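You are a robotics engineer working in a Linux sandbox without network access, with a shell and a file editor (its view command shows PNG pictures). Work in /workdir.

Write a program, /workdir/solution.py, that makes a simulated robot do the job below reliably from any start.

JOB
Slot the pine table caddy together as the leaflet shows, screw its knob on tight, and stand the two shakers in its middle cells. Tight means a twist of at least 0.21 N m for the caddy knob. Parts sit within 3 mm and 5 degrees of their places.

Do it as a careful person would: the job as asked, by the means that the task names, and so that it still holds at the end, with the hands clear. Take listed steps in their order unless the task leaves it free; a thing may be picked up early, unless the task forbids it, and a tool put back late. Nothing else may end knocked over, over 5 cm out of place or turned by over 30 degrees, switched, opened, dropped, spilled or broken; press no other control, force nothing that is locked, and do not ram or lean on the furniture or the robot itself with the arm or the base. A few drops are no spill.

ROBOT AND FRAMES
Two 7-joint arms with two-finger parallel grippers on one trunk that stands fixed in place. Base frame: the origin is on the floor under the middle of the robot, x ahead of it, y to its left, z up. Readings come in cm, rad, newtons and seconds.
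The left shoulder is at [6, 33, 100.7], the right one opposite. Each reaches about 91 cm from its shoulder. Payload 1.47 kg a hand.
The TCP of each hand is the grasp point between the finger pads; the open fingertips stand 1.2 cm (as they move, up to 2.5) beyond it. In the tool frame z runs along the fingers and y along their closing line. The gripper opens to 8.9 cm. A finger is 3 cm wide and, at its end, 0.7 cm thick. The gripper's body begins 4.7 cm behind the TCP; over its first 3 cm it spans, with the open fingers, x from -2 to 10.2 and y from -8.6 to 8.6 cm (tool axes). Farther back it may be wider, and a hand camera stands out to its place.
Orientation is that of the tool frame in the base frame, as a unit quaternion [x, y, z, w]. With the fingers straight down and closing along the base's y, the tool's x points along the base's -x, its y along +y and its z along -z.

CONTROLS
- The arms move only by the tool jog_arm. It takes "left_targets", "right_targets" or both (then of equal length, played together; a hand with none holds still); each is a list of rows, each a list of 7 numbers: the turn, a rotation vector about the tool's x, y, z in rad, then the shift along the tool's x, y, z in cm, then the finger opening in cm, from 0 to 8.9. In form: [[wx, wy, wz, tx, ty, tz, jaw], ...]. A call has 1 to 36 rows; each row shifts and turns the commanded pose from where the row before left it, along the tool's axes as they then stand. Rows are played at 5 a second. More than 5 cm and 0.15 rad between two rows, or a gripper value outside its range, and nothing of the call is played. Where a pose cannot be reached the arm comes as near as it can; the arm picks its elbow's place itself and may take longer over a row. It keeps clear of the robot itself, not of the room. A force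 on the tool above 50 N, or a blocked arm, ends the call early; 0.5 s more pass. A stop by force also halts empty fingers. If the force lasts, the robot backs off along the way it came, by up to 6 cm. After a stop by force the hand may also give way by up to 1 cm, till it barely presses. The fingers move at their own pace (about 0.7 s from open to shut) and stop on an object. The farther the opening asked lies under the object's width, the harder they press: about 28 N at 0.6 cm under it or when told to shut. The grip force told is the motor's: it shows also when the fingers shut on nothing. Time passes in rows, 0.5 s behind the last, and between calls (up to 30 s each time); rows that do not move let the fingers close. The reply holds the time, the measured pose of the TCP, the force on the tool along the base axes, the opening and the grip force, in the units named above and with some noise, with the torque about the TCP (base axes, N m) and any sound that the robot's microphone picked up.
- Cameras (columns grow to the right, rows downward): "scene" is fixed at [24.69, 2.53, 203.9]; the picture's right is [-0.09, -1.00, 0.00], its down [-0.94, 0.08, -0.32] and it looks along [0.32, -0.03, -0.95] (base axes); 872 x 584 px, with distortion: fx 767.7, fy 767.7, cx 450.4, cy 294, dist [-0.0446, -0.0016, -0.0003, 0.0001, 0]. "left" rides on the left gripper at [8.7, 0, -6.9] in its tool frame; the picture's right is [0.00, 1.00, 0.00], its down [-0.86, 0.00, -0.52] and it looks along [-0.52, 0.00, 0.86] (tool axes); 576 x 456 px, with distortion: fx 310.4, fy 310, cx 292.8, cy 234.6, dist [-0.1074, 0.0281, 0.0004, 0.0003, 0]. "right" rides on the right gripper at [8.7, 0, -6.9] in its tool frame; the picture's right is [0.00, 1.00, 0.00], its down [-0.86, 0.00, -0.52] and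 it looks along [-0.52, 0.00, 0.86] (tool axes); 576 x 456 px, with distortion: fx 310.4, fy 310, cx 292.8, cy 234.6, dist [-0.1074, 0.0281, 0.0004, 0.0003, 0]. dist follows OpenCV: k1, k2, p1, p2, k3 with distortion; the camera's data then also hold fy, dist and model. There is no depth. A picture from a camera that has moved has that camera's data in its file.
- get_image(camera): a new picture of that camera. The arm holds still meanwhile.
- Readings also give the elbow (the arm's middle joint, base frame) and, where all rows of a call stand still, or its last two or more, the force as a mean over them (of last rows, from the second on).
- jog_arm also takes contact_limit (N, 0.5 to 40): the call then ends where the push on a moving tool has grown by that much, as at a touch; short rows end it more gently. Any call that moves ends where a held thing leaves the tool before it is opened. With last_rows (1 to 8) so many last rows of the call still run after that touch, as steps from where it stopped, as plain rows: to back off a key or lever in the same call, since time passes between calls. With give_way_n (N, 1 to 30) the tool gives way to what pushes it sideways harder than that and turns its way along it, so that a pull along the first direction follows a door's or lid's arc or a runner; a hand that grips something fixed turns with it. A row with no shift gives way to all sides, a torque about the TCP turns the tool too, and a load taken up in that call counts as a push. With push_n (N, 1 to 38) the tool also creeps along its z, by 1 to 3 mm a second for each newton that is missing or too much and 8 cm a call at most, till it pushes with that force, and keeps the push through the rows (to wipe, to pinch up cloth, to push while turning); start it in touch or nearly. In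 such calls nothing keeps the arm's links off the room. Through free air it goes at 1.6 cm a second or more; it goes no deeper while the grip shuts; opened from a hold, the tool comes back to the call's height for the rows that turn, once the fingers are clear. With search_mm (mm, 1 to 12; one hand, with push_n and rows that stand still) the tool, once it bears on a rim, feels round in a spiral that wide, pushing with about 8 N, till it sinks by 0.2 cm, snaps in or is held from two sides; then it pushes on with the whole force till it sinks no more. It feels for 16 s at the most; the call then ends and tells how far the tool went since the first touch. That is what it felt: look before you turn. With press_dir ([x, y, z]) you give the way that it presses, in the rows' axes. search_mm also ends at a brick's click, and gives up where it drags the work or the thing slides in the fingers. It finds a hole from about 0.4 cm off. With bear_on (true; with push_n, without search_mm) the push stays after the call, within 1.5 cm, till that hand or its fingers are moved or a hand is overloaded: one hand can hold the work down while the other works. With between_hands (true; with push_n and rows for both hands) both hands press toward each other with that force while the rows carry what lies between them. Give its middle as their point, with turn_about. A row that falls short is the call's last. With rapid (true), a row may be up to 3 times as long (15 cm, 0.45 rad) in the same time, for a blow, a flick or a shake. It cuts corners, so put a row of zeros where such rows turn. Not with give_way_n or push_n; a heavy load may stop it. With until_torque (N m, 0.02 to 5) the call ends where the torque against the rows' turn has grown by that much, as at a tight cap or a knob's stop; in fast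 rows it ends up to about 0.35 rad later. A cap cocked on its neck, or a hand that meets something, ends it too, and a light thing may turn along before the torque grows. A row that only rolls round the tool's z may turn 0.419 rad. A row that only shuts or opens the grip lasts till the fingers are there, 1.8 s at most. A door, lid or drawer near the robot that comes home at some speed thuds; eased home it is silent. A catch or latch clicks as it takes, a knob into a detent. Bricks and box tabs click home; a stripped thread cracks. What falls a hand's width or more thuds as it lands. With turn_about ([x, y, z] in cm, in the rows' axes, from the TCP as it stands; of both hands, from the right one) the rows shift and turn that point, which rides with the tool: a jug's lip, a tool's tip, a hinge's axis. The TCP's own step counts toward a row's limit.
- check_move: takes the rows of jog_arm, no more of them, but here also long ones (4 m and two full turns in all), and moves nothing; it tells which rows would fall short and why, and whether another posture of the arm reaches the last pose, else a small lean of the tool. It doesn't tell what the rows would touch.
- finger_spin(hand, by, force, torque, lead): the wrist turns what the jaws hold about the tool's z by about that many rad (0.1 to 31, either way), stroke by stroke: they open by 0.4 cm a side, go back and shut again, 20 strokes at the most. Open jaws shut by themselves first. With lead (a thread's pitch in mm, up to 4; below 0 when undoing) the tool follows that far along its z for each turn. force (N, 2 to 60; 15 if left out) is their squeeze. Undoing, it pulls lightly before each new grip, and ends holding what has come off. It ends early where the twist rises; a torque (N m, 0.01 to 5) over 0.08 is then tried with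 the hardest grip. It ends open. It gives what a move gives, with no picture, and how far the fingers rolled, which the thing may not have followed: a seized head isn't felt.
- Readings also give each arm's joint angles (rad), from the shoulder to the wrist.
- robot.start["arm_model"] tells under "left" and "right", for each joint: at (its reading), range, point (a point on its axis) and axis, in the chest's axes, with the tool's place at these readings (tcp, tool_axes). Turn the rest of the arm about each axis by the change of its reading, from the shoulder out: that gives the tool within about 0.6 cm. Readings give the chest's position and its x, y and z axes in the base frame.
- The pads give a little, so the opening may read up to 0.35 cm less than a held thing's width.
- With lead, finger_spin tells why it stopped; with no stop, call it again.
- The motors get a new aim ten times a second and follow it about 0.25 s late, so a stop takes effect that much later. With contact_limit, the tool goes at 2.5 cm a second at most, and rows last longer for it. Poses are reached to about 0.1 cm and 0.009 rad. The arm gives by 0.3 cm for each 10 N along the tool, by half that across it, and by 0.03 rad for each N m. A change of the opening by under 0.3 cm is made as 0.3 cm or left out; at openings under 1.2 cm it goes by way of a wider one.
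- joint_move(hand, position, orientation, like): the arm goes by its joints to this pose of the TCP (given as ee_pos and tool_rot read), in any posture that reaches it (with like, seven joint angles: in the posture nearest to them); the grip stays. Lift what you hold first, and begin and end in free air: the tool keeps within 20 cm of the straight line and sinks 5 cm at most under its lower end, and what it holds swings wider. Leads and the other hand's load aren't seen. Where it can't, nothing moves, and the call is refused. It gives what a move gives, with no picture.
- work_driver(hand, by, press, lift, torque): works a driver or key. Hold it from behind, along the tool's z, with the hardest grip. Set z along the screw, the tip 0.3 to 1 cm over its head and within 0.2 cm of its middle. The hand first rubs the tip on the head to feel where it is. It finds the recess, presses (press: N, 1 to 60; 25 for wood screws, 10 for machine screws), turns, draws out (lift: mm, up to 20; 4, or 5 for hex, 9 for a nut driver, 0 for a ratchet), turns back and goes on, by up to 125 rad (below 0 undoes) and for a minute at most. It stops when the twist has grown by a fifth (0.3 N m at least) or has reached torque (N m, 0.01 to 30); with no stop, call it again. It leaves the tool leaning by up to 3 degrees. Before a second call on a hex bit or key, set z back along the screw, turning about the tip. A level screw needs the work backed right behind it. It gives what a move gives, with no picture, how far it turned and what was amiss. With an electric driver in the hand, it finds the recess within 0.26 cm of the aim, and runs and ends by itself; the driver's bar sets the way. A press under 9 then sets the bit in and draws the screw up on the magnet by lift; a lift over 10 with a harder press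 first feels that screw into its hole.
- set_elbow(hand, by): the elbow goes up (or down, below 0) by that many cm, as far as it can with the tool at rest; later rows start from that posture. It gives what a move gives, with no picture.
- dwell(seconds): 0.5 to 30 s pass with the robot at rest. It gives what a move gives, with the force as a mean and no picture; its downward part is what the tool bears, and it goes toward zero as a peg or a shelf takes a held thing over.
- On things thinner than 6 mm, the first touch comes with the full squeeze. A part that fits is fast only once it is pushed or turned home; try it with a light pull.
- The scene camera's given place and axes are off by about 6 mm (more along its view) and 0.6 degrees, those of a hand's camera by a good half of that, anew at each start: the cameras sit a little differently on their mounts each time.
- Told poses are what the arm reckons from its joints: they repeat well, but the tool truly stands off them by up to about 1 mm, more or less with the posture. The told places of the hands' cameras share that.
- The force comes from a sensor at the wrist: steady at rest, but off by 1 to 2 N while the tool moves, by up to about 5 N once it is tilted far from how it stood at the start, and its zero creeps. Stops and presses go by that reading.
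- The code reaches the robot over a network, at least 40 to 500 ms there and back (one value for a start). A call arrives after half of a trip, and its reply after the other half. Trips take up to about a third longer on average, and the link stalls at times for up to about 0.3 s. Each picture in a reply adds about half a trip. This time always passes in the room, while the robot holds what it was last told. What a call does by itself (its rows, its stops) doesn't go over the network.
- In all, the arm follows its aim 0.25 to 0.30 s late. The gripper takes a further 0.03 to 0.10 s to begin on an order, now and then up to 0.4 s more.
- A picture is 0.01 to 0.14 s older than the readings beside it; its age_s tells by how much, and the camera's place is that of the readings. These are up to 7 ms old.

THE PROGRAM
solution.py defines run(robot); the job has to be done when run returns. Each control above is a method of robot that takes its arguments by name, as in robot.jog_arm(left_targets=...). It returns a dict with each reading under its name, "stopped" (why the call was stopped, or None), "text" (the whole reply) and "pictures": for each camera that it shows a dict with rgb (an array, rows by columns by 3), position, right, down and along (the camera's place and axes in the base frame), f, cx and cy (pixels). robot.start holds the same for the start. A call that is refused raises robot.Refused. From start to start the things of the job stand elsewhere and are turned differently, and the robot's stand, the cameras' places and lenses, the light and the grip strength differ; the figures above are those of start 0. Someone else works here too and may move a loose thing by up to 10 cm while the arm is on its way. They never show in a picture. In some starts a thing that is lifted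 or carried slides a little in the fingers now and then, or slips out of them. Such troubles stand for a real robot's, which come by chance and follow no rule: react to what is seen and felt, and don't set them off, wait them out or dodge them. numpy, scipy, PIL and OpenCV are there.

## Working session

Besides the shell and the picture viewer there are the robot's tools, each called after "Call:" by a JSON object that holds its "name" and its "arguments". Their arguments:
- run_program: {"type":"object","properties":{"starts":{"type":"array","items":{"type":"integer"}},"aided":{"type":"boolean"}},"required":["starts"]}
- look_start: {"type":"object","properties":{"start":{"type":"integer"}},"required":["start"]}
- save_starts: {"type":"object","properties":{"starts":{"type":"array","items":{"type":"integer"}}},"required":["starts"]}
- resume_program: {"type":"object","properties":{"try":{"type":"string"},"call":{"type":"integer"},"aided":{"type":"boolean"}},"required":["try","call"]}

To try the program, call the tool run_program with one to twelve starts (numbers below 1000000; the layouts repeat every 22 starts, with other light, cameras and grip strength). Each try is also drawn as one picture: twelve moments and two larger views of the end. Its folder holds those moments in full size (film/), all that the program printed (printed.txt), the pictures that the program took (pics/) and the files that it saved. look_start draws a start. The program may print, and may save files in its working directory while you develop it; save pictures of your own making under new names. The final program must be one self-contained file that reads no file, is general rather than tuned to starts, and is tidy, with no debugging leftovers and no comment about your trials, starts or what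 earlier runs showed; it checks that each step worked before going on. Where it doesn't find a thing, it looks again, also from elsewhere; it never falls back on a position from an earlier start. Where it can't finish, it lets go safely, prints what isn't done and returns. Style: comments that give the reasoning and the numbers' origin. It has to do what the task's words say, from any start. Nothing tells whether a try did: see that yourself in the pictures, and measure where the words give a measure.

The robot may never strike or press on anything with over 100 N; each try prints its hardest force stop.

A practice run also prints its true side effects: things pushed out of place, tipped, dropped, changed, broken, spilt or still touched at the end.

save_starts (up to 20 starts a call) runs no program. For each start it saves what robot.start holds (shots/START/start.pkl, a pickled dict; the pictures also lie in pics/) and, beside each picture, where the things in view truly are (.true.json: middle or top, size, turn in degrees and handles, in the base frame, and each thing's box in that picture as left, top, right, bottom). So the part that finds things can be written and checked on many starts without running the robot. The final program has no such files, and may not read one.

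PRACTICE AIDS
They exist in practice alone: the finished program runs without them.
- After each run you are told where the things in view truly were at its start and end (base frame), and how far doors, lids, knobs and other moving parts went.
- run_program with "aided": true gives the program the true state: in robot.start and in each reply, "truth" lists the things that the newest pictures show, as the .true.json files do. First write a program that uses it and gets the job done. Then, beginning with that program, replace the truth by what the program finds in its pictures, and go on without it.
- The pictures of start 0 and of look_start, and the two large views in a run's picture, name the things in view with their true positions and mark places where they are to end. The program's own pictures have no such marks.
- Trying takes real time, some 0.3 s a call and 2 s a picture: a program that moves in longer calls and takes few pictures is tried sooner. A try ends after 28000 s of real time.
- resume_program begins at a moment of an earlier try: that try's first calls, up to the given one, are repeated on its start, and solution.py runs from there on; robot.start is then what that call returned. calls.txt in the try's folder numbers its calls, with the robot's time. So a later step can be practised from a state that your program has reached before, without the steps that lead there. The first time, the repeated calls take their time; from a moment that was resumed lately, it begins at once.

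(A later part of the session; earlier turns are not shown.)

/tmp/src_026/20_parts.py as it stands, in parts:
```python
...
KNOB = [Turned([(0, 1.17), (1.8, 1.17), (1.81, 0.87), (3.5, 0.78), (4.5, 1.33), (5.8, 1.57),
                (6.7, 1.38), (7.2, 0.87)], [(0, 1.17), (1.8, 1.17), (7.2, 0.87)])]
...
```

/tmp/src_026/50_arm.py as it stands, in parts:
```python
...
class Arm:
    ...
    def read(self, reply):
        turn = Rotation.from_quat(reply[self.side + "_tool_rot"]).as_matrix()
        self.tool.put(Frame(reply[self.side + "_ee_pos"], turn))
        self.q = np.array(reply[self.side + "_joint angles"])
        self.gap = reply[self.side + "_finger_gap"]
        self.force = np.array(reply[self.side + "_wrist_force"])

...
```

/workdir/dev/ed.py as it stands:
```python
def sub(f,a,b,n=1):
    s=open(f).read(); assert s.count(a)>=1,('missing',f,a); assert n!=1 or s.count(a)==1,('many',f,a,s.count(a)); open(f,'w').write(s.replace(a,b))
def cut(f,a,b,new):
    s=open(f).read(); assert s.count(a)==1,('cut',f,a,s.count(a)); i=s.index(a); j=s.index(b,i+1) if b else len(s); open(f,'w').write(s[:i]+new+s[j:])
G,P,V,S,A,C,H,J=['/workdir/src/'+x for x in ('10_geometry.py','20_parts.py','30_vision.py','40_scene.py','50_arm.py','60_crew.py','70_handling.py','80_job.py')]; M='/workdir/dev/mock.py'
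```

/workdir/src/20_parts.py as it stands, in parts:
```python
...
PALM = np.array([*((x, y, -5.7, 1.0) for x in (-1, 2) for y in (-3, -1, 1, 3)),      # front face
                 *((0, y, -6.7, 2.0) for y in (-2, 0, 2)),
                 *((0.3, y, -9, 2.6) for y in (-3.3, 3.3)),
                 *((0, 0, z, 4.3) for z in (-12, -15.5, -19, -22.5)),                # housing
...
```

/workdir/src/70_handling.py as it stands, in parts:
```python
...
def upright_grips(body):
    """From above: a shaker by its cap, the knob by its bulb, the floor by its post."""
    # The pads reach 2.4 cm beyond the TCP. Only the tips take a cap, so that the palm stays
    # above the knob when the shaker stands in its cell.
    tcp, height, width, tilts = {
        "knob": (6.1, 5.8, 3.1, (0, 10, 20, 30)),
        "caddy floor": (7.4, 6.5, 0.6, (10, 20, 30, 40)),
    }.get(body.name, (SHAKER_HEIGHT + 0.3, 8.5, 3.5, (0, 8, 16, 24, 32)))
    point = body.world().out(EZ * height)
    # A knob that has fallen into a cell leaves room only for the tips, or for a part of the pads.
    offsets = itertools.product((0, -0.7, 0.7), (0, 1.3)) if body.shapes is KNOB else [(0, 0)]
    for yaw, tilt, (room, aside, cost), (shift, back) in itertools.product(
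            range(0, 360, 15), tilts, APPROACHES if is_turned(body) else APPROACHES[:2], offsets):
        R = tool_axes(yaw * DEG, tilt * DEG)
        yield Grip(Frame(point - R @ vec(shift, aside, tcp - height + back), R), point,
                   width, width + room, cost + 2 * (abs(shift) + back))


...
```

```bash
cd /workdir; cat > /tmp/e3.py <<'EOF'
exec(open('/workdir/dev/ed.py').read())
sub(P,'''                 *((0, y, -6.7, 2.0) for y in (-2, 0, 2)),
''','''                 *((-1.7, y, -5.0, 0.42) for y in np.linspace(-2, 2, 6)),            # its rear edge
                 *((0, y, -6.7, 2.0) for y in (-2, 0, 2)),
''')
sub(H,'''    # A knob that has fallen into a cell leaves room only for the tips, or for a part of the pads.
    offsets = itertools.product((0, -0.7, 0.7), (0, 1.3)) if body.shapes is KNOB else [(0, 0)]
''','''    # A knob that has fallen into a cell leaves room only for the tips, or for a part of the pads.
    # Holding a shaker off centre lets the hand lean over the far cell without touching the knob.
    offsets = {"knob": itertools.product((0, -0.7, 0.7), (0, 1.3)),
               "shaker": [(0, 0), (-0.6, 0)]}.get(body.name, [(0, 0)])
''')
EOF
python /tmp/e3.py; awk 'length>100' src/*.py; grep -n "def main\|argv\|opts\|OPT" dev/mock.py | head -20; tail -60 dev/mock.py | cut -c1-240
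```

```text
6:OPT=dict(a.split('=') for a in sys.argv[2:] if '=' in a)
123:                    if str(s.lifts) in OPT.get('slip','').split(','): s.slip=float(OPT.get('after',12))
124:                    if OPT.get('slip','') and any(k in b.name for k in OPT['slip'].split(',')+['']*(OPT['slip']=='all')) and not hasattr(b,'fell'): s.slip=s.rng.uniform(4,45)
125:                    if str(s.lifts) in OPT.get('slide','').split(',') or OPT.get('slide')=='all': a.slide=True
150:                if c and contact_limit: stop='the force on the tool changed by as much as was asked'; OPT.get('v') and print('   touch',c); break
155:                    if b.name==OPT.get('move','').replace('_',' ') and norm(b.middle()-a.true.t)<15:
156:                        OPT['move']=''; t=b.t.copy()
173:        s.setq(a,np.array(like)); s.ik(a,a.cmd,20); s.t+=3; OPT.get('v') and print('   joint_move',hand); return s.reply()
196:        if OPT.get('pics'): os.makedirs('/tmp/mp',exist_ok=True); cv2.imwrite('/tmp/mp/%03d_%s.png'%(s.calls,camera),pic['rgb'][...,::-1])
198:def main():
199:    if OPT.get('sol'):
200:        G={}; exec(compile(open('/workdir/solution.py').read(),'solution.py','exec'),G); os.chdir('/tmp'); return G['run'](Mock(int(sys.argv[1])))
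201:    n=int(sys.argv[1]); M=Mock(n); t0=time.time(); job=Job(M)
202:    if OPT.get('v'):
206:    for k,(name,step) in enumerate(job.steps()[:int(OPT.get('upto',99))]):
                if c and not(c=='seated' or a.body and a.way<1): s.warn('HIT',c)
                d=between(a.balls(),o.balls())
                if d<.5: s.warn('ARMS',d)
                for b in s.W.known:
                    if b.name==OPT.get('move','').replace('_',' ') and norm(b.middle()-a.true.t)<15:
                        OPT['move']=''; t=b.t.copy()
                        for _ in range(99):
                            b.t=t+spin(s.rng.uniform(0,7))@EX*s.rng.uniform(4,10)
                            if s.W.clearance(b.carry(b.balls),s.W.family(b)+[s.W.mat])>.5 and s.W.clearance(b.carry(b.balls),s.W.family(b))>-.7 and s.W.support(b.middle())==s.W.support(b.middle()-b.t+t): break
                        print('   MOVED',b.name,b.t-t)
            if stop: a.cmd=a.tool.world(); break
        if not a.at(a.cmd): s.warn('SHORT',(a.side,a.tool.apart(a.cmd),a.q)); a.cmd=a.tool.world(); stop='fell short'
        return s.reply(stop)
    def joint_move(s,hand,position,orientation,like=None):
        a=s.A[hand]; a.cmd=Frame(position,Rotation.from_quat(orientation).as_matrix())
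        if like is None: raise Refused('no like')
        q0=a.q.copy(); p0=a.tool.t.copy()
        for u in np.linspace(0,1,15):
            s.setq(a,q0+u*(like-q0)); c=s.contact(a); c and s.warn('HIT jm',c); d=between(*[x.balls() for x in s.A.values()]); d<.5 and s.warn('ARMS jm',d)
            v=a.tool.t-p0; w=unit(a.cmd.t-p0); dev=norm(v-w*np.clip(v@w,0,norm(a.cmd.t-p0)))
            if dev>20 or a.tool.t[2]<min(p0[2],a.cmd.t[2])-5: s.warn('JM path',(dev,a.tool.t))
        s.jm=getattr(s,'jm',0)+1
        s.setq(a,np.array(like)); s.ik(a,a.cmd,20); s.t+=3; OPT.get('v') and print('   joint_move',hand); return s.reply()
    def dwell(s,seconds): s.t+=seconds; return s.reply()
    def get_image(s,camera):
        a=s.A[camera]; C=a.true@s.cam@a.err; told=a.tool@s.cam
        pic=dict(s.K,position=told.t,right=told.R[:,0],down=told.R[:,1],along=told.R[:,2],rgb=np.zeros((456,576,3))); V=View.__new__(View); V.focal=vec(s.K['f'],s.K['fy']); V.centre=vec(s.K['cx'],s.K['cy']); V.dist=s.K['dist']; V.camera=lam
        img=np.zeros((456,576,3),'f4')+(170,131,82); Z=np.full((456,576),1e9,'f4'); light=unit(vec(-.35,.5,1))
        for b in s.W.known+[Body('hand',hand_shapes(round(x.gap,1)),x.true.t,x.true.R) for x in s.A.values()]:
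            w=b.world(); eye=w.into(C.t); M=(w.R.T@C.R).astype('f4')
            for sh in b.shapes:
                if id(sh) not in s.cache: s.cache[id(sh),b.name]=s.cache.get((id(sh),b.name)) or convex(sh,b.name)
                for n,o,lo,hi,col in s.cache[id(sh),b.name]:
                    P=w.out(np.array(list(itertools.product(*[np.linspace(x,y,4) for x,y in zip(lo,hi)])))); P=P[C.into(P)[:,2]>.3]
                    if not len(P): continue
                    uv=V.project(P); (u0,v0),(u1,v1)=np.clip(uv.min(0)-4,0,(576,456)).astype(int),np.clip(uv.max(0)+5,0,(576,456)).astype(int)
                    if u1<=u0 or v1<=v0: continue
                    ray=s.rays[v0:v1,u0:u1]; room=o-n@eye; enter=np.zeros(ray.shape[:2],'f4'); leave=enter+1e8; k=np.zeros(enter.shape,'u1')
                    for j,(nn,rm) in enumerate(zip((n@M).astype('f4'),room.astype('f4'))):
                        rate=ray@nn+1e-9; t=rm/rate; up=(rate<0)&(t>enter); enter[up]=t[up]; k[up]=j; np.minimum(leave,t,out=leave,where=rate>0)
                    hit=(enter<leave)&(enter>0)&(enter<Z[v0:v1,u0:u1]); c=(.6+.4*(n@w.R.T@light))[k[hit]][:,None]*col
                    if b is s.W.floor and sh is b.shapes[0]:
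                        p=np.abs(eye+(ray[hit]@M.T)*enter[hit][:,None]); c[(abs(p[:,0]-6.8)<1.525)&(abs(p[:,1]-6.8)<.475)]=(45,28,15)
                    Z[v0:v1,u0:u1][hit]=enter[hit]; img[v0:v1,u0:u1][hit]=c
        pic['rgb']=np.clip(cv2.GaussianBlur(img,(0,0),.7)+s.rng.standard_normal(img.shape,'f4')*2,0,255).astype('u1'); s.npic+=1
        if OPT.get('pics'): os.makedirs('/tmp/mp',exist_ok=True); cv2.imwrite('/tmp/mp/%03d_%s.png'%(s.calls,camera),pic['rgb'][...,::-1])
        s.reply(); s.t-=.4; return {'pictures':{camera:pic}}
def main():
    if OPT.get('sol'):
        G={}; exec(compile(open('/workdir/solution.py').read(),'solution.py','exec'),G); os.chdir('/tmp'); return G['run'](Mock(int(sys.argv[1])))
    n=int(sys.argv[1]); M=Mock(n); t0=time.time(); job=Job(M)
    if OPT.get('v'):
        tr=job.travel
        def travel(arm,goal,jaw=None): print('   travel',M.calls,arm.side,goal.t,'twist %.0f tilt %.0f'%(arm.twist(goal)/DEG,angle_between(goal.R[:,2],-EZ)/DEG),arm.held and arm.held.name); tr(arm,goal,jaw)
        job.travel=travel
    for k,(name,step) in enumerate(job.steps()[:int(OPT.get('upto',99))]):
        ok=job.attempt(name,step); print(n,name,'OK' if ok else 'FAILED','t %.0f calls %d pics %d cpu %.0f'%(M.t,M.calls,M.npic,time.time()-t0),job.site.world().t if k==1 and ok else '',flush=True)
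        if not ok: break
    job.finish(); print(n,'END torque %.2f'%getattr(M,'torque',0),'t %.0f jm %d'%(M.t,M.jm),'in caddy',len(M.W.family(M.W.floor))-1,[M.W.floor.into(b.world().t) for b in M.W.shakers])
if __name__=='__main__': main()
```

```bash
cd /workdir && ls && cmp solution.py runs/027_start137/solution.py && echo same; diff -r src /tmp/src_026; wc -l solution.py
```

```text
__pycache__
dev
pics
runs
shots
solution.py
src
start0
same
diff -r src/20_parts.py /tmp/src_026/20_parts.py
142d141
<                  *((-1.7, y, -5.0, 0.42) for y in np.linspace(-2, 2, 6)),            # its rear edge
diff -r src/70_handling.py /tmp/src_026/70_handling.py
30,32c30
<     # Holding a shaker off centre lets the hand lean over the far cell without touching the knob.
<     offsets = {"knob": itertools.product((0, -0.7, 0.7), (0, 1.3)),
<                "shaker": [(0, 0), (-0.6, 0)]}.get(body.name, [(0, 0)])
---
>     offsets = itertools.product((0, -0.7, 0.7), (0, 1.3)) if body.shapes is KNOB else [(0, 0)]
3070 solution.py
```

```bash
cd /workdir && sed -n 120,170p src/20_parts.py; sed -n 1,120p src/70_handling.py; cat dev/batch.sh dev/build.sh
```

```text
def fingertip(gap):
    """How far the tips stand beyond the TCP: they swing on 5.5 cm links, from 1.2 to 2.5 cm."""
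    return np.sqrt(5.5 ** 2 - (gap / 2 - 0.85) ** 2) - 3.0


@functools.lru_cache(None)
def hand_shapes(gap):
    """What a hand hides in pictures (tool frame), a little too large."""
    tip = fingertip(gap)
    shapes = [block(-3.9, 3.9, -5.2, 5.2, -27, -6.0), block(-2.2, 3.3, -4.3, 4.3, -6, -4.3)]
    for s in (1, -1):
        finger = rectangle(0, 0.9, tip - 4.3, tip + 0.1)
        link = [(0, tip - 2.6), (1.6, tip - 2.6), (5.6 - gap / 2.6, -7), (-gap / 4, -7)]
        shapes += [Prism([(s * (gap / 2 + y), z) for y, z in outline], 0, -half, half)
                   for outline, half in ((finger, 1.6), (link, 1.5))]
    return shapes


# A hand without its fingers, as balls (x, y, z, radius) in its tool frame.
PALM = np.array([*((x, y, -5.7, 1.0) for x in (-1, 2) for y in (-3, -1, 1, 3)),      # front face
                 *((-1.7, y, -5.0, 0.42) for y in np.linspace(-2, 2, 6)),            # its rear edge
                 *((0, y, -6.7, 2.0) for y in (-2, 0, 2)),
                 *((0.3, y, -9, 2.6) for y in (-3.3, 3.3)),
                 *((0, 0, z, 4.3) for z in (-12, -15.5, -19, -22.5)),                # housing
                 *((-4.4, y, z, 1.9) for y in (-1.2, 1.2) for z in (-9.5, -12.5)),   # its side box
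                 (9.4, 0, -8.1, 2.4), (6.5, 0, -11, 1.8)])                           # camera


@functools.lru_cache(None)
def hand_balls(gap):
    """The whole hand as balls: palm, fingers and their links."""
    tip, balls = fingertip(gap), list(PALM)
    for s in (1, -1):
        for back in np.arange(5) * 0.7:
            r = 0.38 + 0.06 * back
            balls += [(x, s * (gap / 2 + r), tip - 0.35 - back, r)
                      for x in np.linspace(r - 1.55, 1.55 - r, 4)]
        for y, back, r in ((1.1, 4.3, 1.1), (1.9, 5.4, 1.4), (2.7, 6.6, 1.5)):
            balls += [(x, s * (gap / 2 + y), tip - back, r) for x in (-0.5, 0.5)]
    return np.array(balls)


# ---------------------------------------------------------------- taking and placing

OTHER_ARM = vec(0.25, 0.25, 0.25, 0.004, 0.004, 0.004)      # how far the two arms disagree
HAND_OVER = 8.0                                             # its cost, beside those of grips

# A way to hold a thing: tool pose, the point between the pads, its width there, the opening,
# and the side from which the hand comes.
Grip = collections.namedtuple("Grip", "pose point width opening cost away", defaults=[EZ])
# A pose for a thing, with the height over it from which it has to go straight down.
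Goal = collections.namedtuple("Goal", "pose entry cost")


# How the fingers come in round a turned thing: (room beyond its width, shift along their closing
# line, cost). Off centre, one finger slips in between it and what it has rolled against.
APPROACHES = ((2.3, 0, 0.25), (1.2, 0, 0.5), (1.4, 0.8, 3.5), (1.4, -0.8, 3.5))


def upright_grips(body):
    """From above: a shaker by its cap, the knob by its bulb, the floor by its post."""
    # The pads reach 2.4 cm beyond the TCP. Only the tips take a cap, so that the palm stays
    # above the knob when the shaker stands in its cell.
    tcp, height, width, tilts = {
        "knob": (6.1, 5.8, 3.1, (0, 10, 20, 30)),
        "caddy floor": (7.4, 6.5, 0.6, (10, 20, 30, 40)),
    }.get(body.name, (SHAKER_HEIGHT + 0.3, 8.5, 3.5, (0, 8, 16, 24, 32)))
    point = body.world().out(EZ * height)
    # A knob that has fallen into a cell leaves room only for the tips, or for a part of the pads.
    # Holding a shaker off centre lets the hand lean over the far cell without touching the knob.
    offsets = {"knob": itertools.product((0, -0.7, 0.7), (0, 1.3)),
               "shaker": [(0, 0), (-0.6, 0)]}.get(body.name, [(0, 0)])
    for yaw, tilt, (room, aside, cost), (shift, back) in itertools.product(
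            range(0, 360, 15), tilts, APPROACHES if is_turned(body) else APPROACHES[:2], offsets):
        R = tool_axes(yaw * DEG, tilt * DEG)
        yield Grip(Frame(point - R @ vec(shift, aside, tcp - height + back), R), point,
                   width, width + room, cost + 2 * (abs(shift) + back))


def lying_grips(body):
    """Across a lying knob or shaker, near its top; the tips reach just past its axis. Where it
    has fallen against something, also farther along. Places are (height, cost)."""
    places = ([(5.8, 0), (2.9, 4), (0.9, 5)] if body.shapes is KNOB else
              [(6.0, 0), (8.3, 3), (3.5, 3), (1.5, 4)])
    pose = body.world()
    # Banking lifts one finger over the cutting board's rim; a steep thing allows any bank.
    banks = (-14, 14) + (-60, -40, 40, 60, 90) * int(abs(pose.R[2, 2]) > 0.6)
    slants = [(0, 0), (-12, 0), (12, 0), *((0, bank) for bank in banks)]
    for (height, extra), side, (skew, bank), tilt in itertools.product(
            places, (0, 180), slants, (-30, -20, -10, 0, 15, 30)):
        yaw = heading(pose.R[:, 2]) + (side + skew) * DEG
        R = rot(pose.R[:, 2] * bank * DEG) @ tool_axes(yaw, tilt * DEG)
        point = pose.out(EZ * height)
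        width = 2 * body.shapes[0].radius(height + vec(-1.3, 0, 1.3)).max()     # under a pad
        for back, shift, (room, aside, cost) in itertools.product(
                (1.3, 1.8), (0, -0.7, 0.7), APPROACHES):
            cost += extra + 0.06 * min(abs(skew + bank), 14) + 0.7 * abs(shift) + 1.5 * (back - 1.3)
            tool = Frame(point - R @ vec(shift, aside, back), R)
            yield Grip(tool, point, width, width + room, cost)


def end_grips(knob):
    """From end to end, for a knob that lies too near something for a finger to get beside it."""
    axis, length = knob.world().R[:, 2], knob.high[2]
    for side, tilt, shift, reach in itertools.product(
            (1, -1), range(-40, 41, 10), (0, -0.6, 0.6), (0.9, 0.5)):
        z = rot(axis * tilt * DEG) @ square_to(-EZ, axis)
        R = np.array([np.cross(side * axis, z), side * axis, z]).T
        back = fingertip(length) - reach + abs(np.sin(tilt * DEG))      # aslant, a corner leads
        yield Grip(Frame(knob.middle() - R @ vec(shift, 0, back), R), knob.middle(), length, OPEN,
                   8 + abs(shift) - 2 * reach + 0.02 * abs(tilt), -z)


def top_grips(board):
    """By the faces, over the middle of the upper edge, with the camera looking along it.
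    Off the middle the board may swing; a shallow grip is for one that another has fallen against.
    """
    pose, (_, half, height) = board.world(), board.high
    for side, tilt, x, depth in itertools.product(
            (0, 180), range(10, 41, 5), (0, -1, -2.5, -4), (0.6, -1.1)):
        along = pose.R @ spin(side * DEG)
        tool = Frame(pose.t + along @ vec(x, 0, height - depth), along @ tool_axes(0, tilt * DEG))
        cost = 0.01 * abs(tilt - 25) - 0.9 * x + 4 * (depth < 0)
        yield Grip(tool, tool.out((1.5 - depth / 2) * EZ), 2 * half, 2 * half + 2.4, cost,
                   -tool.R[:, 2] if board.tipped else EZ)


def rim_grips(board):
    """By the faces, anywhere round the rim."""
    length, half, height = board.high
    for turn, side in itertools.product((0, 90, 180, 270), (0, 180)):
        rim = board.world() @ Frame(board.pivot, rot(EY * turn * DEG) @ spin(side * DEG))
        span, out = (height / 2, length) if turn % 180 else (length, height / 2)
        for x, tilt, depth, room in itertools.product(
                np.linspace(2.2 - span, span - 2.2, int(span) // 2 * 2 - 1), (-30, -10, 10, 30, 50),
                (0.5, -0.7), (2.4, 1.2)):
            tool = rim @ Frame((x, 0, out - depth), tool_axes(0, tilt * DEG))
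            cost = 1.5 + 0.1 * abs(x) + 0.01 * abs(tilt - 10) - 0.5 * depth + 0.6 / room
            yield Grip(tool, tool.out(1.5 * EZ), 2 * half, 2 * half + room, cost, -tool.R[:, 2])


def flat_grips(board):
    """Across a board that lies on a face, from edge to edge; the tips reach nearly through."""
    pose, (length, half, height) = board.world(), board.high
    face = pose.R @ rot(-EX * np.sign(pose.R[2, 1]) * np.pi / 2)     # its z is the upper face's
    places = [0] + [s * x for x in (3.4, 6.8, 10.2, length - 0.5) for s in (-1, 1) if x < length]
    for x, side, tilt, bank, reach, room in itertools.product(
            places, (0, 180), (0, -12, 12, -25, 25), (0, -12, 12, -24, 24),
            (0.7, -0.15, -0.35), (2.2, 1.1)):
        low = TAB * (board.shapes is SIDE_RAIL and abs(x) != 6.8)
        width, depth = height - low, 2 * half + reach
        R = face @ rot(EX * bank * DEG) @ tool_axes(side * DEG, tilt * DEG)
        # Aslant, one finger has to go deeper for the other to catch, and a corner leads.
        depth += width / 2 * abs(np.sin(bank * DEG)) - 1.5 * abs(np.sin(tilt * DEG))
        tips = pose.out((x, 0, low + width / 2)) + (half - depth) * face[:, 2]
        cost = (0.6 / (2 * half + reach) + 0.05 * abs(tilt) + 0.1 * abs(bank) + 0.6 / room
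                + 0.3 * abs(abs(x) - 6.8))      # out of the middle, which the other hand will take
        yield Grip(Frame(tips - fingertip(width) * R[:, 2], R), tips - 0.3 * R[:, 2], width,
                   min(width + room, OPEN), cost, -R[:, 2])

#!/bin/bash
# dev/batch.sh TAG "starts" opts...   -> /tmp/mock/TAG_N.txt
t=$1; s=$2; shift 2; mkdir -p /tmp/mock; cd /workdir
echo $s | tr ' ' '\n' | xargs -P 2 -I{} sh -c "timeout 900 python dev/mock.py {} $* > /tmp/mock/${t}_{}.txt 2>&1"
for n in $s; do grep -v -E ' OK t|^   (seated|set down|travel|touch|joint_move)' /tmp/mock/${t}_$n.txt | cut -c1-200 | head -14; done
#!/bin/bash
cd /workdir; cat src/*.py > solution.py; [ "$1" = final ] || cat dev/wrap.py >> solution.py; [ "$1" = inject ] && cat dev/inject.py >> solution.py; python -m py_compile solution.py && wc -l solution.py
```

```bash
cd /workdir && cat src/80_job.py
```

```text
# ---------------------------------------------------------------- the job

ON_POST = 0.9       # how far the knob slides onto the post before the thread begins
PITCH = 0.1         # of that thread
TIGHT = 0.3         # N m: well over the 0.21 asked for, and under the 0.44 at which the pads slip
CELL_AT = 3.55      # a middle cell's centre, half way between middle rail and side rail
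CADDY = [block(-12, 12, -8.5, 8.5, 0, 8.6)]


class Job(Handling):

    def __init__(self, robot):
        super().__init__(robot)
        self.site = None        # the room that the caddy will take up
        self.laid_at = None     # where its floor was laid

    # -- making room

    def choose_site(self):
        """Where on the cutting board the caddy is built: across the robot, between the racks,
        and near enough for the far rail, the last cross board and the far cell."""
        scene, (left, right) = self.scene, self.arms
        loose = [scene.knob, *scene.shakers]
        ignore, options = [scene.mat, *scene.family(scene.floor), *loose], []
        for x, y in itertools.product(np.arange(-7.4, 4), np.arange(-12, 12.1, 0.5)):
            site = Body("site", CADDY, scene.mat.out((x, y, 0)), scene.mat.R @ spin(np.pi / 2))
            if scene.clearance(site.carry(site.balls), ignore) < 1.5:
                continue
            rail = Frame(site.out((0, -RAIL_AT, 8)), site.R @ tool_axes(np.pi, 30 * DEG))
            cross = Frame(site.out((10.2, 0, 13)), site.R @ tool_axes(-np.pi / 2, 35 * DEG))
            cell = Frame(site.out((0, -CELL_AT, 19.5)), tool_axes(0))
            spare = min(left.spare(rail), right.spare(cross), max(a.spare(cell) for a in self.arms))
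            crowd = sum(self.in_the_way(b, site) for b in loose)
            options.append((min(spare, 1.5) + 0.1 * spare - 0.5 * crowd, site))
        if not options:
            raise Trouble("there is no room to build the caddy")
        self.site = max(options, key=lambda option: option[0])[1]

    @staticmethod
    def in_the_way(body, site, room=2.8):
        """Whether a loose thing is too near the caddy for the hands to work on either."""
        balls = body.world().carry(body.balls)
        return (site.distance(balls[:, :3]) - balls[:, 3]).min() < room

    def spots(self, body, arms):
        """Free places on the cutting board or beside it, from where one of the arms can go on."""
        scene, options = self.scene, []
        ignore = [scene.mat, body]

        def spare(arm, point):
            return arm.spare(Frame(np.r_[point[:2], scene.top() + 13], tool_axes(0)))

        # The arm that brings the thing there has to reach the place as well.
        reach = min(-2, max(spare(arm, body.middle()) for arm in self.arms))
        carriers = ([arm for arm in self.arms if arm.held is body]
                    or [arm for arm in self.arms if spare(arm, body.middle()) >= reach])
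        for x, y in itertools.product(np.arange(-13.5, 12, 1.5), np.arange(-49.5, 50, 1.5)):
            if 33.5 < abs(y) < 40:      # not on the cutting board's rim
                continue
            point = scene.mat.out((x, y, 0))
            point[2] = scene.support(point)
            # The knob is laid pointing away, so it can't roll toward the table's edge.
            pose = lying(body, 0).moved(point) if body is scene.knob else Frame(point)
            if body is scene.knob and x < -11.5:
                continue
            body_balls = pose.carry(body.balls)
            room = min(scene.clearance(body_balls, ignore),
                       (self.site.distance(body_balls[:, :3]) - body_balls[:, 3]).min() - 2)
            if room > 1.2:
                least = min(max(spare(arm, point) for arm in group) for group in (arms, carriers))
                # Near the table's edges, what slipped or toppled could roll off.
                edge = 0.3 * max(-10 - x, 0) + 0.1 * max(abs(y) - 33, 0)
                edge *= 3 if body is scene.knob else 1
                cost = 0.6 * (4 - min(room, 4)) + 0.8 * (1.5 - min(least, 1.5)) + edge
                options.append((cost + 0.01 * norm(point - self.site.middle()), pose))
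        goals = []
        for cost, pose in sorted(options, key=lambda option: option[0]):
            if all(norm(pose.t - goal.pose.t) > 2.9 for goal in goals) and len(goals) < 120:
                goals += [Goal(p, 1, cost) for p in turns(pose, 1 if body is scene.knob else 18)]
        # A knob that can only be held from above is stood on its foot instead.
        for goal in goals[:8] * (body is scene.knob):
            point = goal.pose.out(body.pivot)
            upright = Frame(np.r_[point[:2], scene.support(point)])
            goals += [Goal(p, 1, goal.cost + 8) for p in turns(upright, 12)]
        return goals

    def put_aside(self, body, arms):
        if not self.set_down(body, lambda: self.spots(body, arms)):
            raise Trouble(f"there is no way to put the {body.name} aside")

    def make_room(self, body, room=1.5):
        """Put aside what would hinder the work on a body: what a hand still holds, what is at
        the caddy, and a standing shaker that the body has fallen against."""
        scene = self.scene
        fallen = not body.parent and (body.tipped or not stands(body))
        loose = sorted((*scene.shakers, scene.knob), key=lambda b: (not b.parent, not stands(b)))
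        for other in loose:
            if other is body or other.home or any(arm.held is body for arm in self.arms):
                continue
            balls = body.world().carry(body.balls)
            room_to_body = (other.distance(balls[:, :3]) - balls[:, 3]).min()
            against = fallen and stands(other) and room_to_body < 1.2
            arms = self.arms if other is scene.knob else self.cell_arms()
            if other.parent:
                self.put_aside(other, arms)
            elif against or self.in_the_way(other, self.site, room):
                # What can't be taken, as when the body lies on it, has to wait.
                if self.set_down(other, functools.partial(self.spots, other, arms)) and against:
                    self.doubtful.add(body)

    def cell_arms(self):
        """The arm that reaches straight down into the far cell best, as a list."""
        cell = Frame(self.site.world().out((0, -CELL_AT, 19.5)), tool_axes(0))
        return [max(self.arms, key=lambda arm: arm.spare(cell))]

    def place_floor(self):
        floor = self.scene.floor
        self.choose_site()
        # A bare floor is the same turned by half; its axes are then taken as those of the site.
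        sites = turns(self.site, 1 if self.scene.family(floor)[1:] else 2)
        for _ in range(4):
            self.make_room(floor, 2.8)
            for site in sites:
                if not floor.parent and np.all(np.less(floor.apart(site), (0.8, 4 * DEG))):
                    floor.put(floor @ site.inverse() @ self.site)
                    self.site.put(floor.world(), floor)
                    self.laid_at = floor.world()
                    return
            if not self.set_down(floor, lambda: [Goal(site, 1, 0) for site in sites]):
                raise Trouble("the caddy floor is out of reach")
        raise Trouble("the caddy floor doesn't stay in its place")

    def keep_floor(self):
        """Bring the floor back if it has been moved, since the far cell is at the end of the
        arms' reach. Once cross boards are in, the fingers can't get at the post."""
        floor = self.scene.floor
        moved = floor.parent or np.any(np.greater(floor.world().apart(self.laid_at), (2, 8 * DEG)))
        if moved and len(self.scene.family(floor)) <= 3:
            self.place_floor()

    # -- the leaflet's steps; seats are in the floor's axes (x to the left, y toward the robot)

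    def place_board(self, boards, places, yaw, entry):
        """Slot one of some like boards in at one of the free places, at the first if it can be."""
        scene = self.scene
        if not any(arm.held in boards for arm in self.arms):
            self.keep_floor()
        used = [b for b in boards if b.parent is scene.floor]
        places = [p for p in places if all(norm(b.t - p) > 3 for b in used)]
        goals = [Goal(seat, entry, 5 * k) for k, place in enumerate(places[:2])
                 for seat in turns(Frame(place, spin(yaw), scene.floor), 2)]
        # One in a hand comes first, then one that has fallen, then the nearest in the rack, which
        # has no others to pass over.
        boards = sorted((b for b in boards if b not in used), key=lambda b: (
            bool(b.home), b.parent is None, norm(b.middle() - scene.floor.middle())))
        for _ in range(3):
            for board in boards:
                self.make_room(board)
                if self.fit_in(board, goals):
                    # Another may have leaned on this one.
                    return self.doubtful.update(b for b in boards if b.parent is None)
                if board.tipped and self.in_the_way(board, self.site, 0.5):
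                    break
            if boards[0].tipped:
                self.drag(boards[0])
        raise Trouble(f"the {boards[0].name} is out of reach")

    def place_side_rail(self):
        """The far one first; the tabs go 1 cm into the floor."""
        places = [(0, y, FLOOR_THICK - TAB) for y in (-RAIL_AT, RAIL_AT)]
        self.place_board(self.scene.side_rails, places, 0, TAB)

    def place_cross_board(self, k):
        """It meets the side rails 4.6 cm above the floor."""
        self.place_board(self.scene.cross_boards, [(-CROSS_AT[k], 0, FLOOR_THICK)], np.pi / 2, 4.6)

    def place_middle_rail(self):
        self.place_board([self.scene.middle_rail], [(0, 0, FLOOR_THICK)], 0, POST_TOP - FLOOR_THICK)

    def bring(self, body, goals, arms, **options):
        """Fit a loose thing in; if no arm can do that in one go, by way of a place between."""
        if self.failures > 1 and any(arm.held is body for arm in self.arms):
            self.put_aside(body, arms)      # for a fresh grip
        for _ in range(3):
            self.make_room(body)
            if self.fit_in(body, goals, **options):
                return
            self.put_aside(body, arms)
        raise Trouble(f"the {body.name} is out of reach")

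    def place_knob(self):
        seat = Frame(EZ * (POST_TOP - ON_POST), parent=self.scene.floor)
        self.bring(self.scene.knob, [Goal(p, ON_POST, 0) for p in turns(seat, 24)], self.arms)

    def place_shaker(self, k):
        """The far cell first, for the shaker that is nearer to the arm that can reach it."""
        scene, arms = self.scene, self.cell_arms() if k == 0 else self.arms
        seat = Frame((0, (-CELL_AT, CELL_AT)[k], FLOOR_THICK), parent=scene.floor)
        free = [b for b in scene.shakers if not b.home or norm(b.home.t - seat.t) < 1]
        # One that is in a hand, in this cell already or left on the caddy comes first.
        body = min(free, key=lambda b: (b.parent is None, not self.in_the_way(b, self.site),
                                        not stands(b), norm(b.middle() - arms[0].shoulder)))
        if not stands(body) and body.parent is None:
            self.make_room(body)
            self.put_aside(body, arms)
        # In the cell's middle the glass would graze the knob's bulb on its way down.
        self.bring(body, [Goal(p, 7.2, 0) for p in turns(seat, 36)], arms, aside=0.45)

    # -- screwing the knob on

    def holds(self, arm):
        """Grips on an arm's own side that keep the caddy from turning: the end of the outer cross
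        board that sticks out toward the robot, or the end of the middle rail."""
        floor, s = self.scene.floor.world(), arm.sign
        for tilt in (45, 55, 70):
            for place, yaw, width, cost in (((10.2 * s, 10.0, 6.8), -90, 0.8, 0),
                                            ((9.6 * s, 0, 9.3), 90 + 90 * s, 1.4, 0.5)):
                pose = floor @ Frame(place, tool_axes(yaw * DEG, tilt * DEG))
                yield Grip(pose, pose.t, width, width + 2.0, cost)

    def plan_screwing(self):
        """The turning arm, the other arm's grip, and the first and last yaw of a stroke."""
        scene, options = self.scene, []
        top = scene.knob.world().out(6.1 * EZ)
        arm = max(self.arms, key=lambda a: a.spare(Frame(top, tool_axes(0))))
        yaws = arm.azimuth(top) + np.arange(130, -131, -13) * DEG
        hands = [arm.balls(Frame(top, tool_axes(yaw)), gap=4.5) for yaw in yaws]
        for grip in self.holds(arm.other):
            cost = (grip.cost + arm.other.strain([grip.pose], 4)[0] + self.crowding(
                arm.other, grip.pose, (grip.width, grip.opening), scene.family(scene.floor)))
            holder = arm.other.balls(grip.pose, gap=grip.width)
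            free = [between(hand, holder) > APART for hand in hands]
            groups = itertools.groupby(range(len(yaws)), free.__getitem__)
            runs = [list(run) for is_free, run in groups if is_free]
            run = max(runs, key=len, default=[])
            if len(run) > 8:
                options.append((cost - 0.1 * len(run), grip, yaws[run[0]], yaws[run[-1]]))
        cost, *choice = min(options, key=lambda option: option[0], default=[np.inf])
        if cost == np.inf:
            raise Trouble("there is no way to hold the caddy while its knob is turned")
        return arm, *choice

    def hold_caddy(self, arm, grip):
        floor = self.scene.floor
        own = floor.world().inverse() @ grip.pose
        self.travel(arm, grip.pose.moved(6 * EZ), OPEN)
        if not self.sees(floor, [arm.look()]):
            raise Trouble("the caddy isn't where it was")
        pose = floor.world() @ own
        arm.jaw = grip.opening
        arm.go(pose.moved(5 * EZ))
        if arm.feel(pose, 6, 0.5, 0.2) > 0.3:
            raise Trouble("the holding hand met the caddy too soon")
        arm.set_jaw(0)
        if abs(arm.gap - grip.width) > 0.3:
            raise Trouble("the holding hand didn't get hold of the caddy")

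    def stroke(self, arm, start, angle, step, **options):
        """Grip the knob, turn it by an angle, let go and turn back; returns (turned, stopped)."""
        arm.set_jaw(0)
        if not 2.6 < arm.gap < 3.4:
            self.lose(self.scene.knob)
            raise Trouble("the knob isn't between the fingers")
        count, before = int(np.ceil(abs(angle) / step)), arm.twist(arm.tool)
        row = vec(0, 0, 1, 0, 0, PITCH / (2 * np.pi)) * angle / count
        stopped = arm.play([row] * count, **options)
        turned = before - arm.twist(arm.tool)
        arm.set_jaw(4.5)
        back = arm.twist(arm.tool) - arm.twist(start)
        count = int(np.ceil(abs(back) / 0.38)) or 1
        arm.play([vec(0, 0, back / count, 0, 0, 0)] * count + [np.zeros(6)])
        # The hand may have given way; put it over the post again, at the height it has come to.
        start = Frame(np.r_[start.t[:2], arm.tool.t[2]], start.R)
        if not arm.at(start, 0.08, DEG):
            arm.go(start)
        return turned, "torque" in stopped

    def tighten_knob(self):
        scene, knob = self.scene, self.scene.knob
        if not knob.home:
            self.place_knob()
        arm, grip, first, last = self.plan_screwing()
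        self.withdraw(arm)
        self.hold_caddy(arm.other, grip)
        height = 6.1 + knob.t[2]
        hover = Frame(scene.floor.out(EZ * (height + 5)), tool_axes(first))
        self.travel(arm, arm.leaned(hover), OPEN)
        if not self.sees(scene.floor, [arm.look()]):
            raise Trouble("the caddy isn't where it was")
        start = Frame(scene.floor.out(EZ * height), tool_axes(first))
        arm.jaw = 5.0
        arm.go(arm.path(arm.tool.world(), start.moved(3 * EZ)))
        if arm.feel(start, 6, 0.5, 0.2) > 0.3:
            raise Trouble("the turning hand met the knob too soon")
        # The thread is six turns long. A push sets it in; quick strokes end as the twist rises.
        total, stopped = self.stroke(arm, start, first - last, 0.3, push_n=5)
        while not stopped and total < 10 * 2 * np.pi:
            turned, stopped = self.stroke(arm, start, first - last, 0.36, until_torque=0.2)
            total += max(turned, 0.5)
        # The reading at rest relaxes, so tight means: a fresh grip meets that twist again at once.
        tight = False
        for _ in range(6 if stopped else 0):
            turned, stopped = self.stroke(arm, start, 1.5, 0.1, until_torque=TIGHT)
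            tight = stopped and turned < 0.4
            if tight:
                break
        self.let_go_of_all()
        seat = Frame(EZ * (FLOOR_THICK + scene.middle_rail.high[2]), parent=scene.floor)
        knob.put(seat.world(), scene.floor)
        if not tight:
            raise Trouble("the knob doesn't get tight")
        if not self.verify(arm, knob, seat):
            raise Trouble("the knob doesn't sit on the middle rail")

    # -- the whole

    def steps(self):
        partial = functools.partial
        return [("find the parts", self.survey),
                ("lay the caddy floor ready", self.place_floor),
                *[(f"slot in side rail {k + 1}", self.place_side_rail) for k in range(2)],
                *[(f"slot in cross board {k + 1}", partial(self.place_cross_board, k))
                  for k in range(4)],
                ("slot in the middle rail", self.place_middle_rail),
                ("put the knob on the post", self.place_knob),
                ("screw the knob tight", self.tighten_knob),
                *[(f"stand shaker {k + 1} in its cell", partial(self.place_shaker, k))
                  for k in range(2)],
                ("see that shaker 1 has stayed in place", partial(self.place_shaker, 0))]

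    def attempt(self, name, step):
        """Do a step; after trouble, get clear, take stock and try again."""
        self.failures, self.shunned = 0, []
        for count in range(7):
            try:
                if count and step != self.survey:
                    self.regroup()
                step()
                return True
            except Dropped as slip:
                self.lose(slip.body)
                print(f"{name}: {slip}")
            except Trouble as trouble:
                self.failures += 1
                print(f"{name}: {trouble}")
        return False

    def finish(self):
        """Put back what is still held, and take the hands away."""
        for arm in self.arms:
            with contextlib.suppress(Trouble):
                if arm.held:
                    self.travel(arm, arm.leaned(arm.taken_at.moved(3.5 * EZ)))
                    arm.feel(arm.over_source(self.scene.top() - MAT_THICK - 0.5), 5, enough=0.8)
                    self.release(arm)
        with contextlib.suppress(Trouble):
            self.let_go_of_all()
            for arm in self.arms:
                self.withdraw(arm)


def run(robot):
    job = Job(robot)
    steps = job.steps()
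    while steps and job.attempt(*steps[0]):
        steps.pop(0)
    job.finish()
    print("Not done: " + "; ".join(name for name, _ in steps) if steps else "The caddy is done.")
```

```bash
cd /workdir && sed -n 1,40p dev/mock.py; nproc; grep -n 'Body("shaker\|"shaker"' src/*.py
```

```text
"""offline mock: python dev/mock.py START [slip=N] [move=name] [slide=N] [pics=1] [upto=k] [v=1]"""
import sys,glob,json,pickle,time,os
os.environ['OMP_NUM_THREADS']=os.environ['OPENBLAS_NUM_THREADS']='1'
for f in sorted(glob.glob('/workdir/src/[1-9]*.py')): exec(compile(open(f).read(),f,'exec'))
cv2.setNumThreads(1); np.set_printoptions(precision=2,suppress=True,linewidth=170)
OPT=dict(a.split('=') for a in sys.argv[2:] if '=' in a)
COL={'caddy floor':(205,133,66),'side rail':(200,140,75),'cross board':(215,183,128),'middle rail':(140,76,40),'cutting board':(150,186,158),'long rack':(200,200,200),'short rack':(200,200,200),'hand':(35,35,38)}
def convex(shape,name):
    if isinstance(shape,Prism): return [(n,o,shape.low,shape.high,COL[name]) for n,o in shape.solids]
    out=[]; c=circle(20)
    for h0,h1,r0,r1 in zip(shape.h,shape.h[1:],shape.r,shape.r[1:]):
        if h1-h0<.05: continue
        k=(r1-r0)/(h1-h0); n=np.c_[c,np.full(20,-k)]; o=np.full(20,r0-k*h0); s=norm(n,axis=1); r=max(r0,r1,.4*(name=='middle rail'))
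        if name=='middle rail': n,o,s,h1=np.c_[c,np.zeros(20)],np.full(20,.4),np.ones(20),h1+.005
        col={'knob':(200,150,35) if h1<2 else (130,70,42),'salt shaker':(235,235,235) if h1<8.1 else (150,150,152),'pepper shaker':(45,45,42) if h1<8.1 else (150,150,152),'middle rail':(40,25,15)}.get(name,(170,170,170))
        out.append((np.vstack([n/s[:,None],EZ,-EZ]),np.r_[o/s,h1,-h0],vec(-r,-r,h0),vec(r,r,h1),col))
    return out
def inside(b,p):
    p=b.world().into(p); return np.any([((p@n.T-o)<0).all(1) for s in b.shapes for n,o,*_ in convex(s,b.name)],0)
exec(open('/workdir/dev/phys.py').read())
class Refused(Exception): pass
class Mock:
    Refused=Refused
    def __init__(s,n):
        s.start=pickle.load(open(f'/workdir/shots/{n%22}/start.pkl','rb')); s.rng=rng=np.random.default_rng(n); T={}
        for f in glob.glob(f'/workdir/shots/{n%22}/pics/*.true.json')+glob.glob(f'/workdir/shots/{n%22+22}/pics/*scene.true.json'):
            for t in json.load(open(f))['things']: T.setdefault(t['name'],t)
        W=s.W=Scene(); W.shakers[0].name,W.shakers[1].name='salt shaker','pepper shaker'; m=T['middle rail']; R=spin(wrap(m['yaw']*DEG,np.pi)); W.mat.put(Frame(np.r_[m['centre'][:2],74.7]-R@vec(0,32,0),R))
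        W.long_rack.put(W.mat@Frame((0,26,0))); W.short_rack.put(W.mat@Frame((5.5,-25.2,0)))
        t=T['caddy floor']; W.floor.put(Frame((*t['centre'][:2],74.7),spin(t['yaw']*DEG)))
        W.known=[W.mat,W.floor,W.long_rack,W.short_rack,*W.boards]
        for b,nm in ((W.knob,'caddy knob'),(W.shakers[0],'salt shaker'),(W.shakers[1],'pepper shaker')):
            t=T[nm]; c=np.array(t['centre'])
            if t['tilt']<5: b.put(Frame(c-EZ*4.8))
            else:
                y=t['yaw']*DEG
                if t['tilt']>95 and (W.support(c+spin(y)@EX*3)>W.support(c-spin(y)@EX*3)): y+=np.pi
                elif t['tilt']<95 and (n//22+n)%2: y+=np.pi
                b.put(Frame(c*[1,1,0],spin(y))@lying(b,74.7)); W.lay(b)
            W.known.append(b)
2
src/20_parts.py:111:    return Body("shaker", SHAKER, patches=[("spice", *SHAKER[0].band(1.5, 7)), ("grey", *cap)])
src/70_handling.py:32:               "shaker": [(0, 0), (-0.6, 0)]}.get(body.name, [(0, 0)])
```

```bash
cd /workdir && (dev/batch.sh opt "$(seq -s ' ' 0 21)" > /tmp/opt_batch.txt 2>&1 &) ; sleep 570; ls /tmp/mock/opt_* | wc -l
```

```text
12
```

```bash
sleep 560; ls /tmp/mock/opt_* | wc -l; cat /tmp/opt_batch.txt
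```

```text
22
0 END torque 0.31 t 628 jm 10 in caddy 10 [array([0.  , 3.54, 1.4 ]), array([-0.01, -3.56,  1.4 ])]
1 END torque 0.31 t 640 jm 8 in caddy 10 [array([ 0.01, -3.56,  1.4 ]), array([-0.  ,  3.54,  1.4 ])]
find the parts: the pictures of the short rack don't agree with each other
2 END torque 0.31 t 704 jm 12 in caddy 10 [array([-0.  , -3.54,  1.4 ]), array([-0.01,  3.54,  1.4 ])]
3 END torque 0.32 t 621 jm 11 in caddy 10 [array([-0.  ,  3.55,  1.4 ]), array([ 0.  , -3.56,  1.4 ])]
4 END torque 0.31 t 644 jm 8 in caddy 10 [array([-0.01,  3.55,  1.4 ]), array([ 0.  , -3.55,  1.4 ])]
5 END torque 0.31 t 641 jm 9 in caddy 10 [array([-0.01, -3.56,  1.4 ]), array([-0.02,  3.54,  1.4 ])]
6 END torque 0.31 t 621 jm 8 in caddy 10 [array([-0.01,  3.54,  1.4 ]), array([-0.01, -3.55,  1.4 ])]
7 END torque 0.31 t 630 jm 10 in caddy 10 [array([0.01, 3.55, 1.4 ]), array([-0.01, -3.55,  1.4 ])]
8 END torque 0.32 t 590 jm 6 in caddy 10 [array([0.01, 3.56, 1.4 ]), array([-0.  , -3.56,  1.4 ])]
9 END torque 0.31 t 643 jm 9 in caddy 10 [array([-0.01, -3.58,  1.4 ]), array([-0.02,  3.53,  1.4 ])]
10 END torque 0.32 t 630 jm 9 in caddy 10 [array([-0.01,  3.54,  1.4 ]), array([-0.01, -3.55,  1.4 ])]
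find the parts: the pictures of the short rack don't agree with each other
find the parts: the pictures of the short rack don't agree with each other
11 END torque 0.31 t 703 jm 15 in caddy 10 [array([ 0.  , -3.57,  1.4 ]), array([-0.01,  3.55,  1.4 ])]
12 END torque 0.31 t 607 jm 7 in caddy 10 [array([0.  , 3.55, 1.4 ]), array([ 0.01, -3.56,  1.4 ])]
13 END torque 0.31 t 644 jm 10 in caddy 10 [array([0.  , 3.54, 1.4 ]), array([ 0.02, -3.54,  1.4 ])]
14 END torque 0.31 t 585 jm 9 in caddy 10 [array([0.  , 3.55, 1.4 ]), array([-0.01, -3.56,  1.4 ])]
15 END torque 0.31 t 626 jm 6 in caddy 10 [array([0.  , 3.55, 1.4 ]), array([ 0.  , -3.55,  1.4 ])]
   !! call 283 ARMS 0.4668677409991244
16 END torque 0.31 t 609 jm 10 in caddy 10 [array([ 0.  , -3.54,  1.4 ]), array([-0.02,  3.55,  1.4 ])]
17 END torque 0.31 t 638 jm 10 in caddy 10 [array([-0.  ,  3.53,  1.4 ]), array([ 0.01, -3.57,  1.4 ])]
18 END torque 0.31 t 595 jm 10 in caddy 10 [array([ 0.01, -3.54,  1.4 ]), array([-0.02,  3.55,  1.4 ])]
19 END torque 0.31 t 603 jm 9 in caddy 10 [array([-0.  ,  3.53,  1.4 ]), array([-0.01, -3.54,  1.4 ])]
   !! call 277 ARMS 0.4582690803264797
20 END torque 0.31 t 598 jm 13 in caddy 10 [array([0.  , 3.57, 1.4 ]), array([ 0.01, -3.57,  1.4 ])]
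21 END torque 0.31 t 617 jm 11 in caddy 10 [array([ 0.  , -3.54,  1.4 ]), array([-0.01,  3.55,  1.4 ])]
```

```bash
cd /workdir && grep -n "ARMS" dev/*.py | head; ls -t /tmp/mock | sed 's/_[0-9]*.txt//' | uniq | head -12; grep -l ARMS /tmp/mock/*.txt | head -30; echo; grep -B6 -A3 ARMS /tmp/mock/opt_16.txt | cut -c1-200; grep -B6 -A3 ARMS /tmp/mock/opt_20.txt | cut -c1-200
```

```text
dev/mock.py:153:                if d<.5: s.warn('ARMS',d)
dev/mock.py:169:            s.setq(a,q0+u*(like-q0)); c=s.contact(a); c and s.warn('HIT jm',c); d=between(*[x.balls() for x in s.A.values()]); d<.5 and s.warn('ARMS jm',d)
opt
s26
m2
m1
b
a
c11
c10
ms
mk
mf
c
/tmp/mock/b_20.txt
/tmp/mock/opt_16.txt
/tmp/mock/opt_20.txt

16 slot in cross board 4 OK t 315 calls 174 pics 58 cpu 57 
   seated middle rail lateral 0.03 high -0.04 lean 0.1
16 slot in the middle rail OK t 358 calls 196 pics 65 cpu 64 
   seated knob lateral 0.02 high -0.03 lean 0.2
16 put the knob on the post OK t 388 calls 214 pics 72 cpu 71 
16 screw the knob tight OK t 508 calls 278 pics 76 cpu 75 
   !! call 283 ARMS 0.4668677409991244
   seated salt shaker lateral 0.01 high -0.03 lean 0.1
16 stand shaker 1 in its cell OK t 555 calls 304 pics 83 cpu 104 
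   seated pepper shaker lateral 0.02 high -0.03 lean 0.1
20 slot in cross board 4 OK t 286 calls 160 pics 55 cpu 51 
   seated middle rail lateral 0.03 high -0.02 lean 0.1
20 slot in the middle rail OK t 329 calls 182 pics 62 cpu 59 
   seated knob lateral 0.01 high -0.04 lean 0.0
20 put the knob on the post OK t 372 calls 205 pics 69 cpu 67 
20 screw the knob tight OK t 501 calls 272 pics 73 cpu 71 
   !! call 277 ARMS 0.4582690803264797
   seated salt shaker lateral 0.02 high -0.00 lean 0.1
20 stand shaker 1 in its cell OK t 545 calls 297 pics 80 cpu 95 
   seated pepper shaker lateral 0.02 high -0.02 lean 0.1
```

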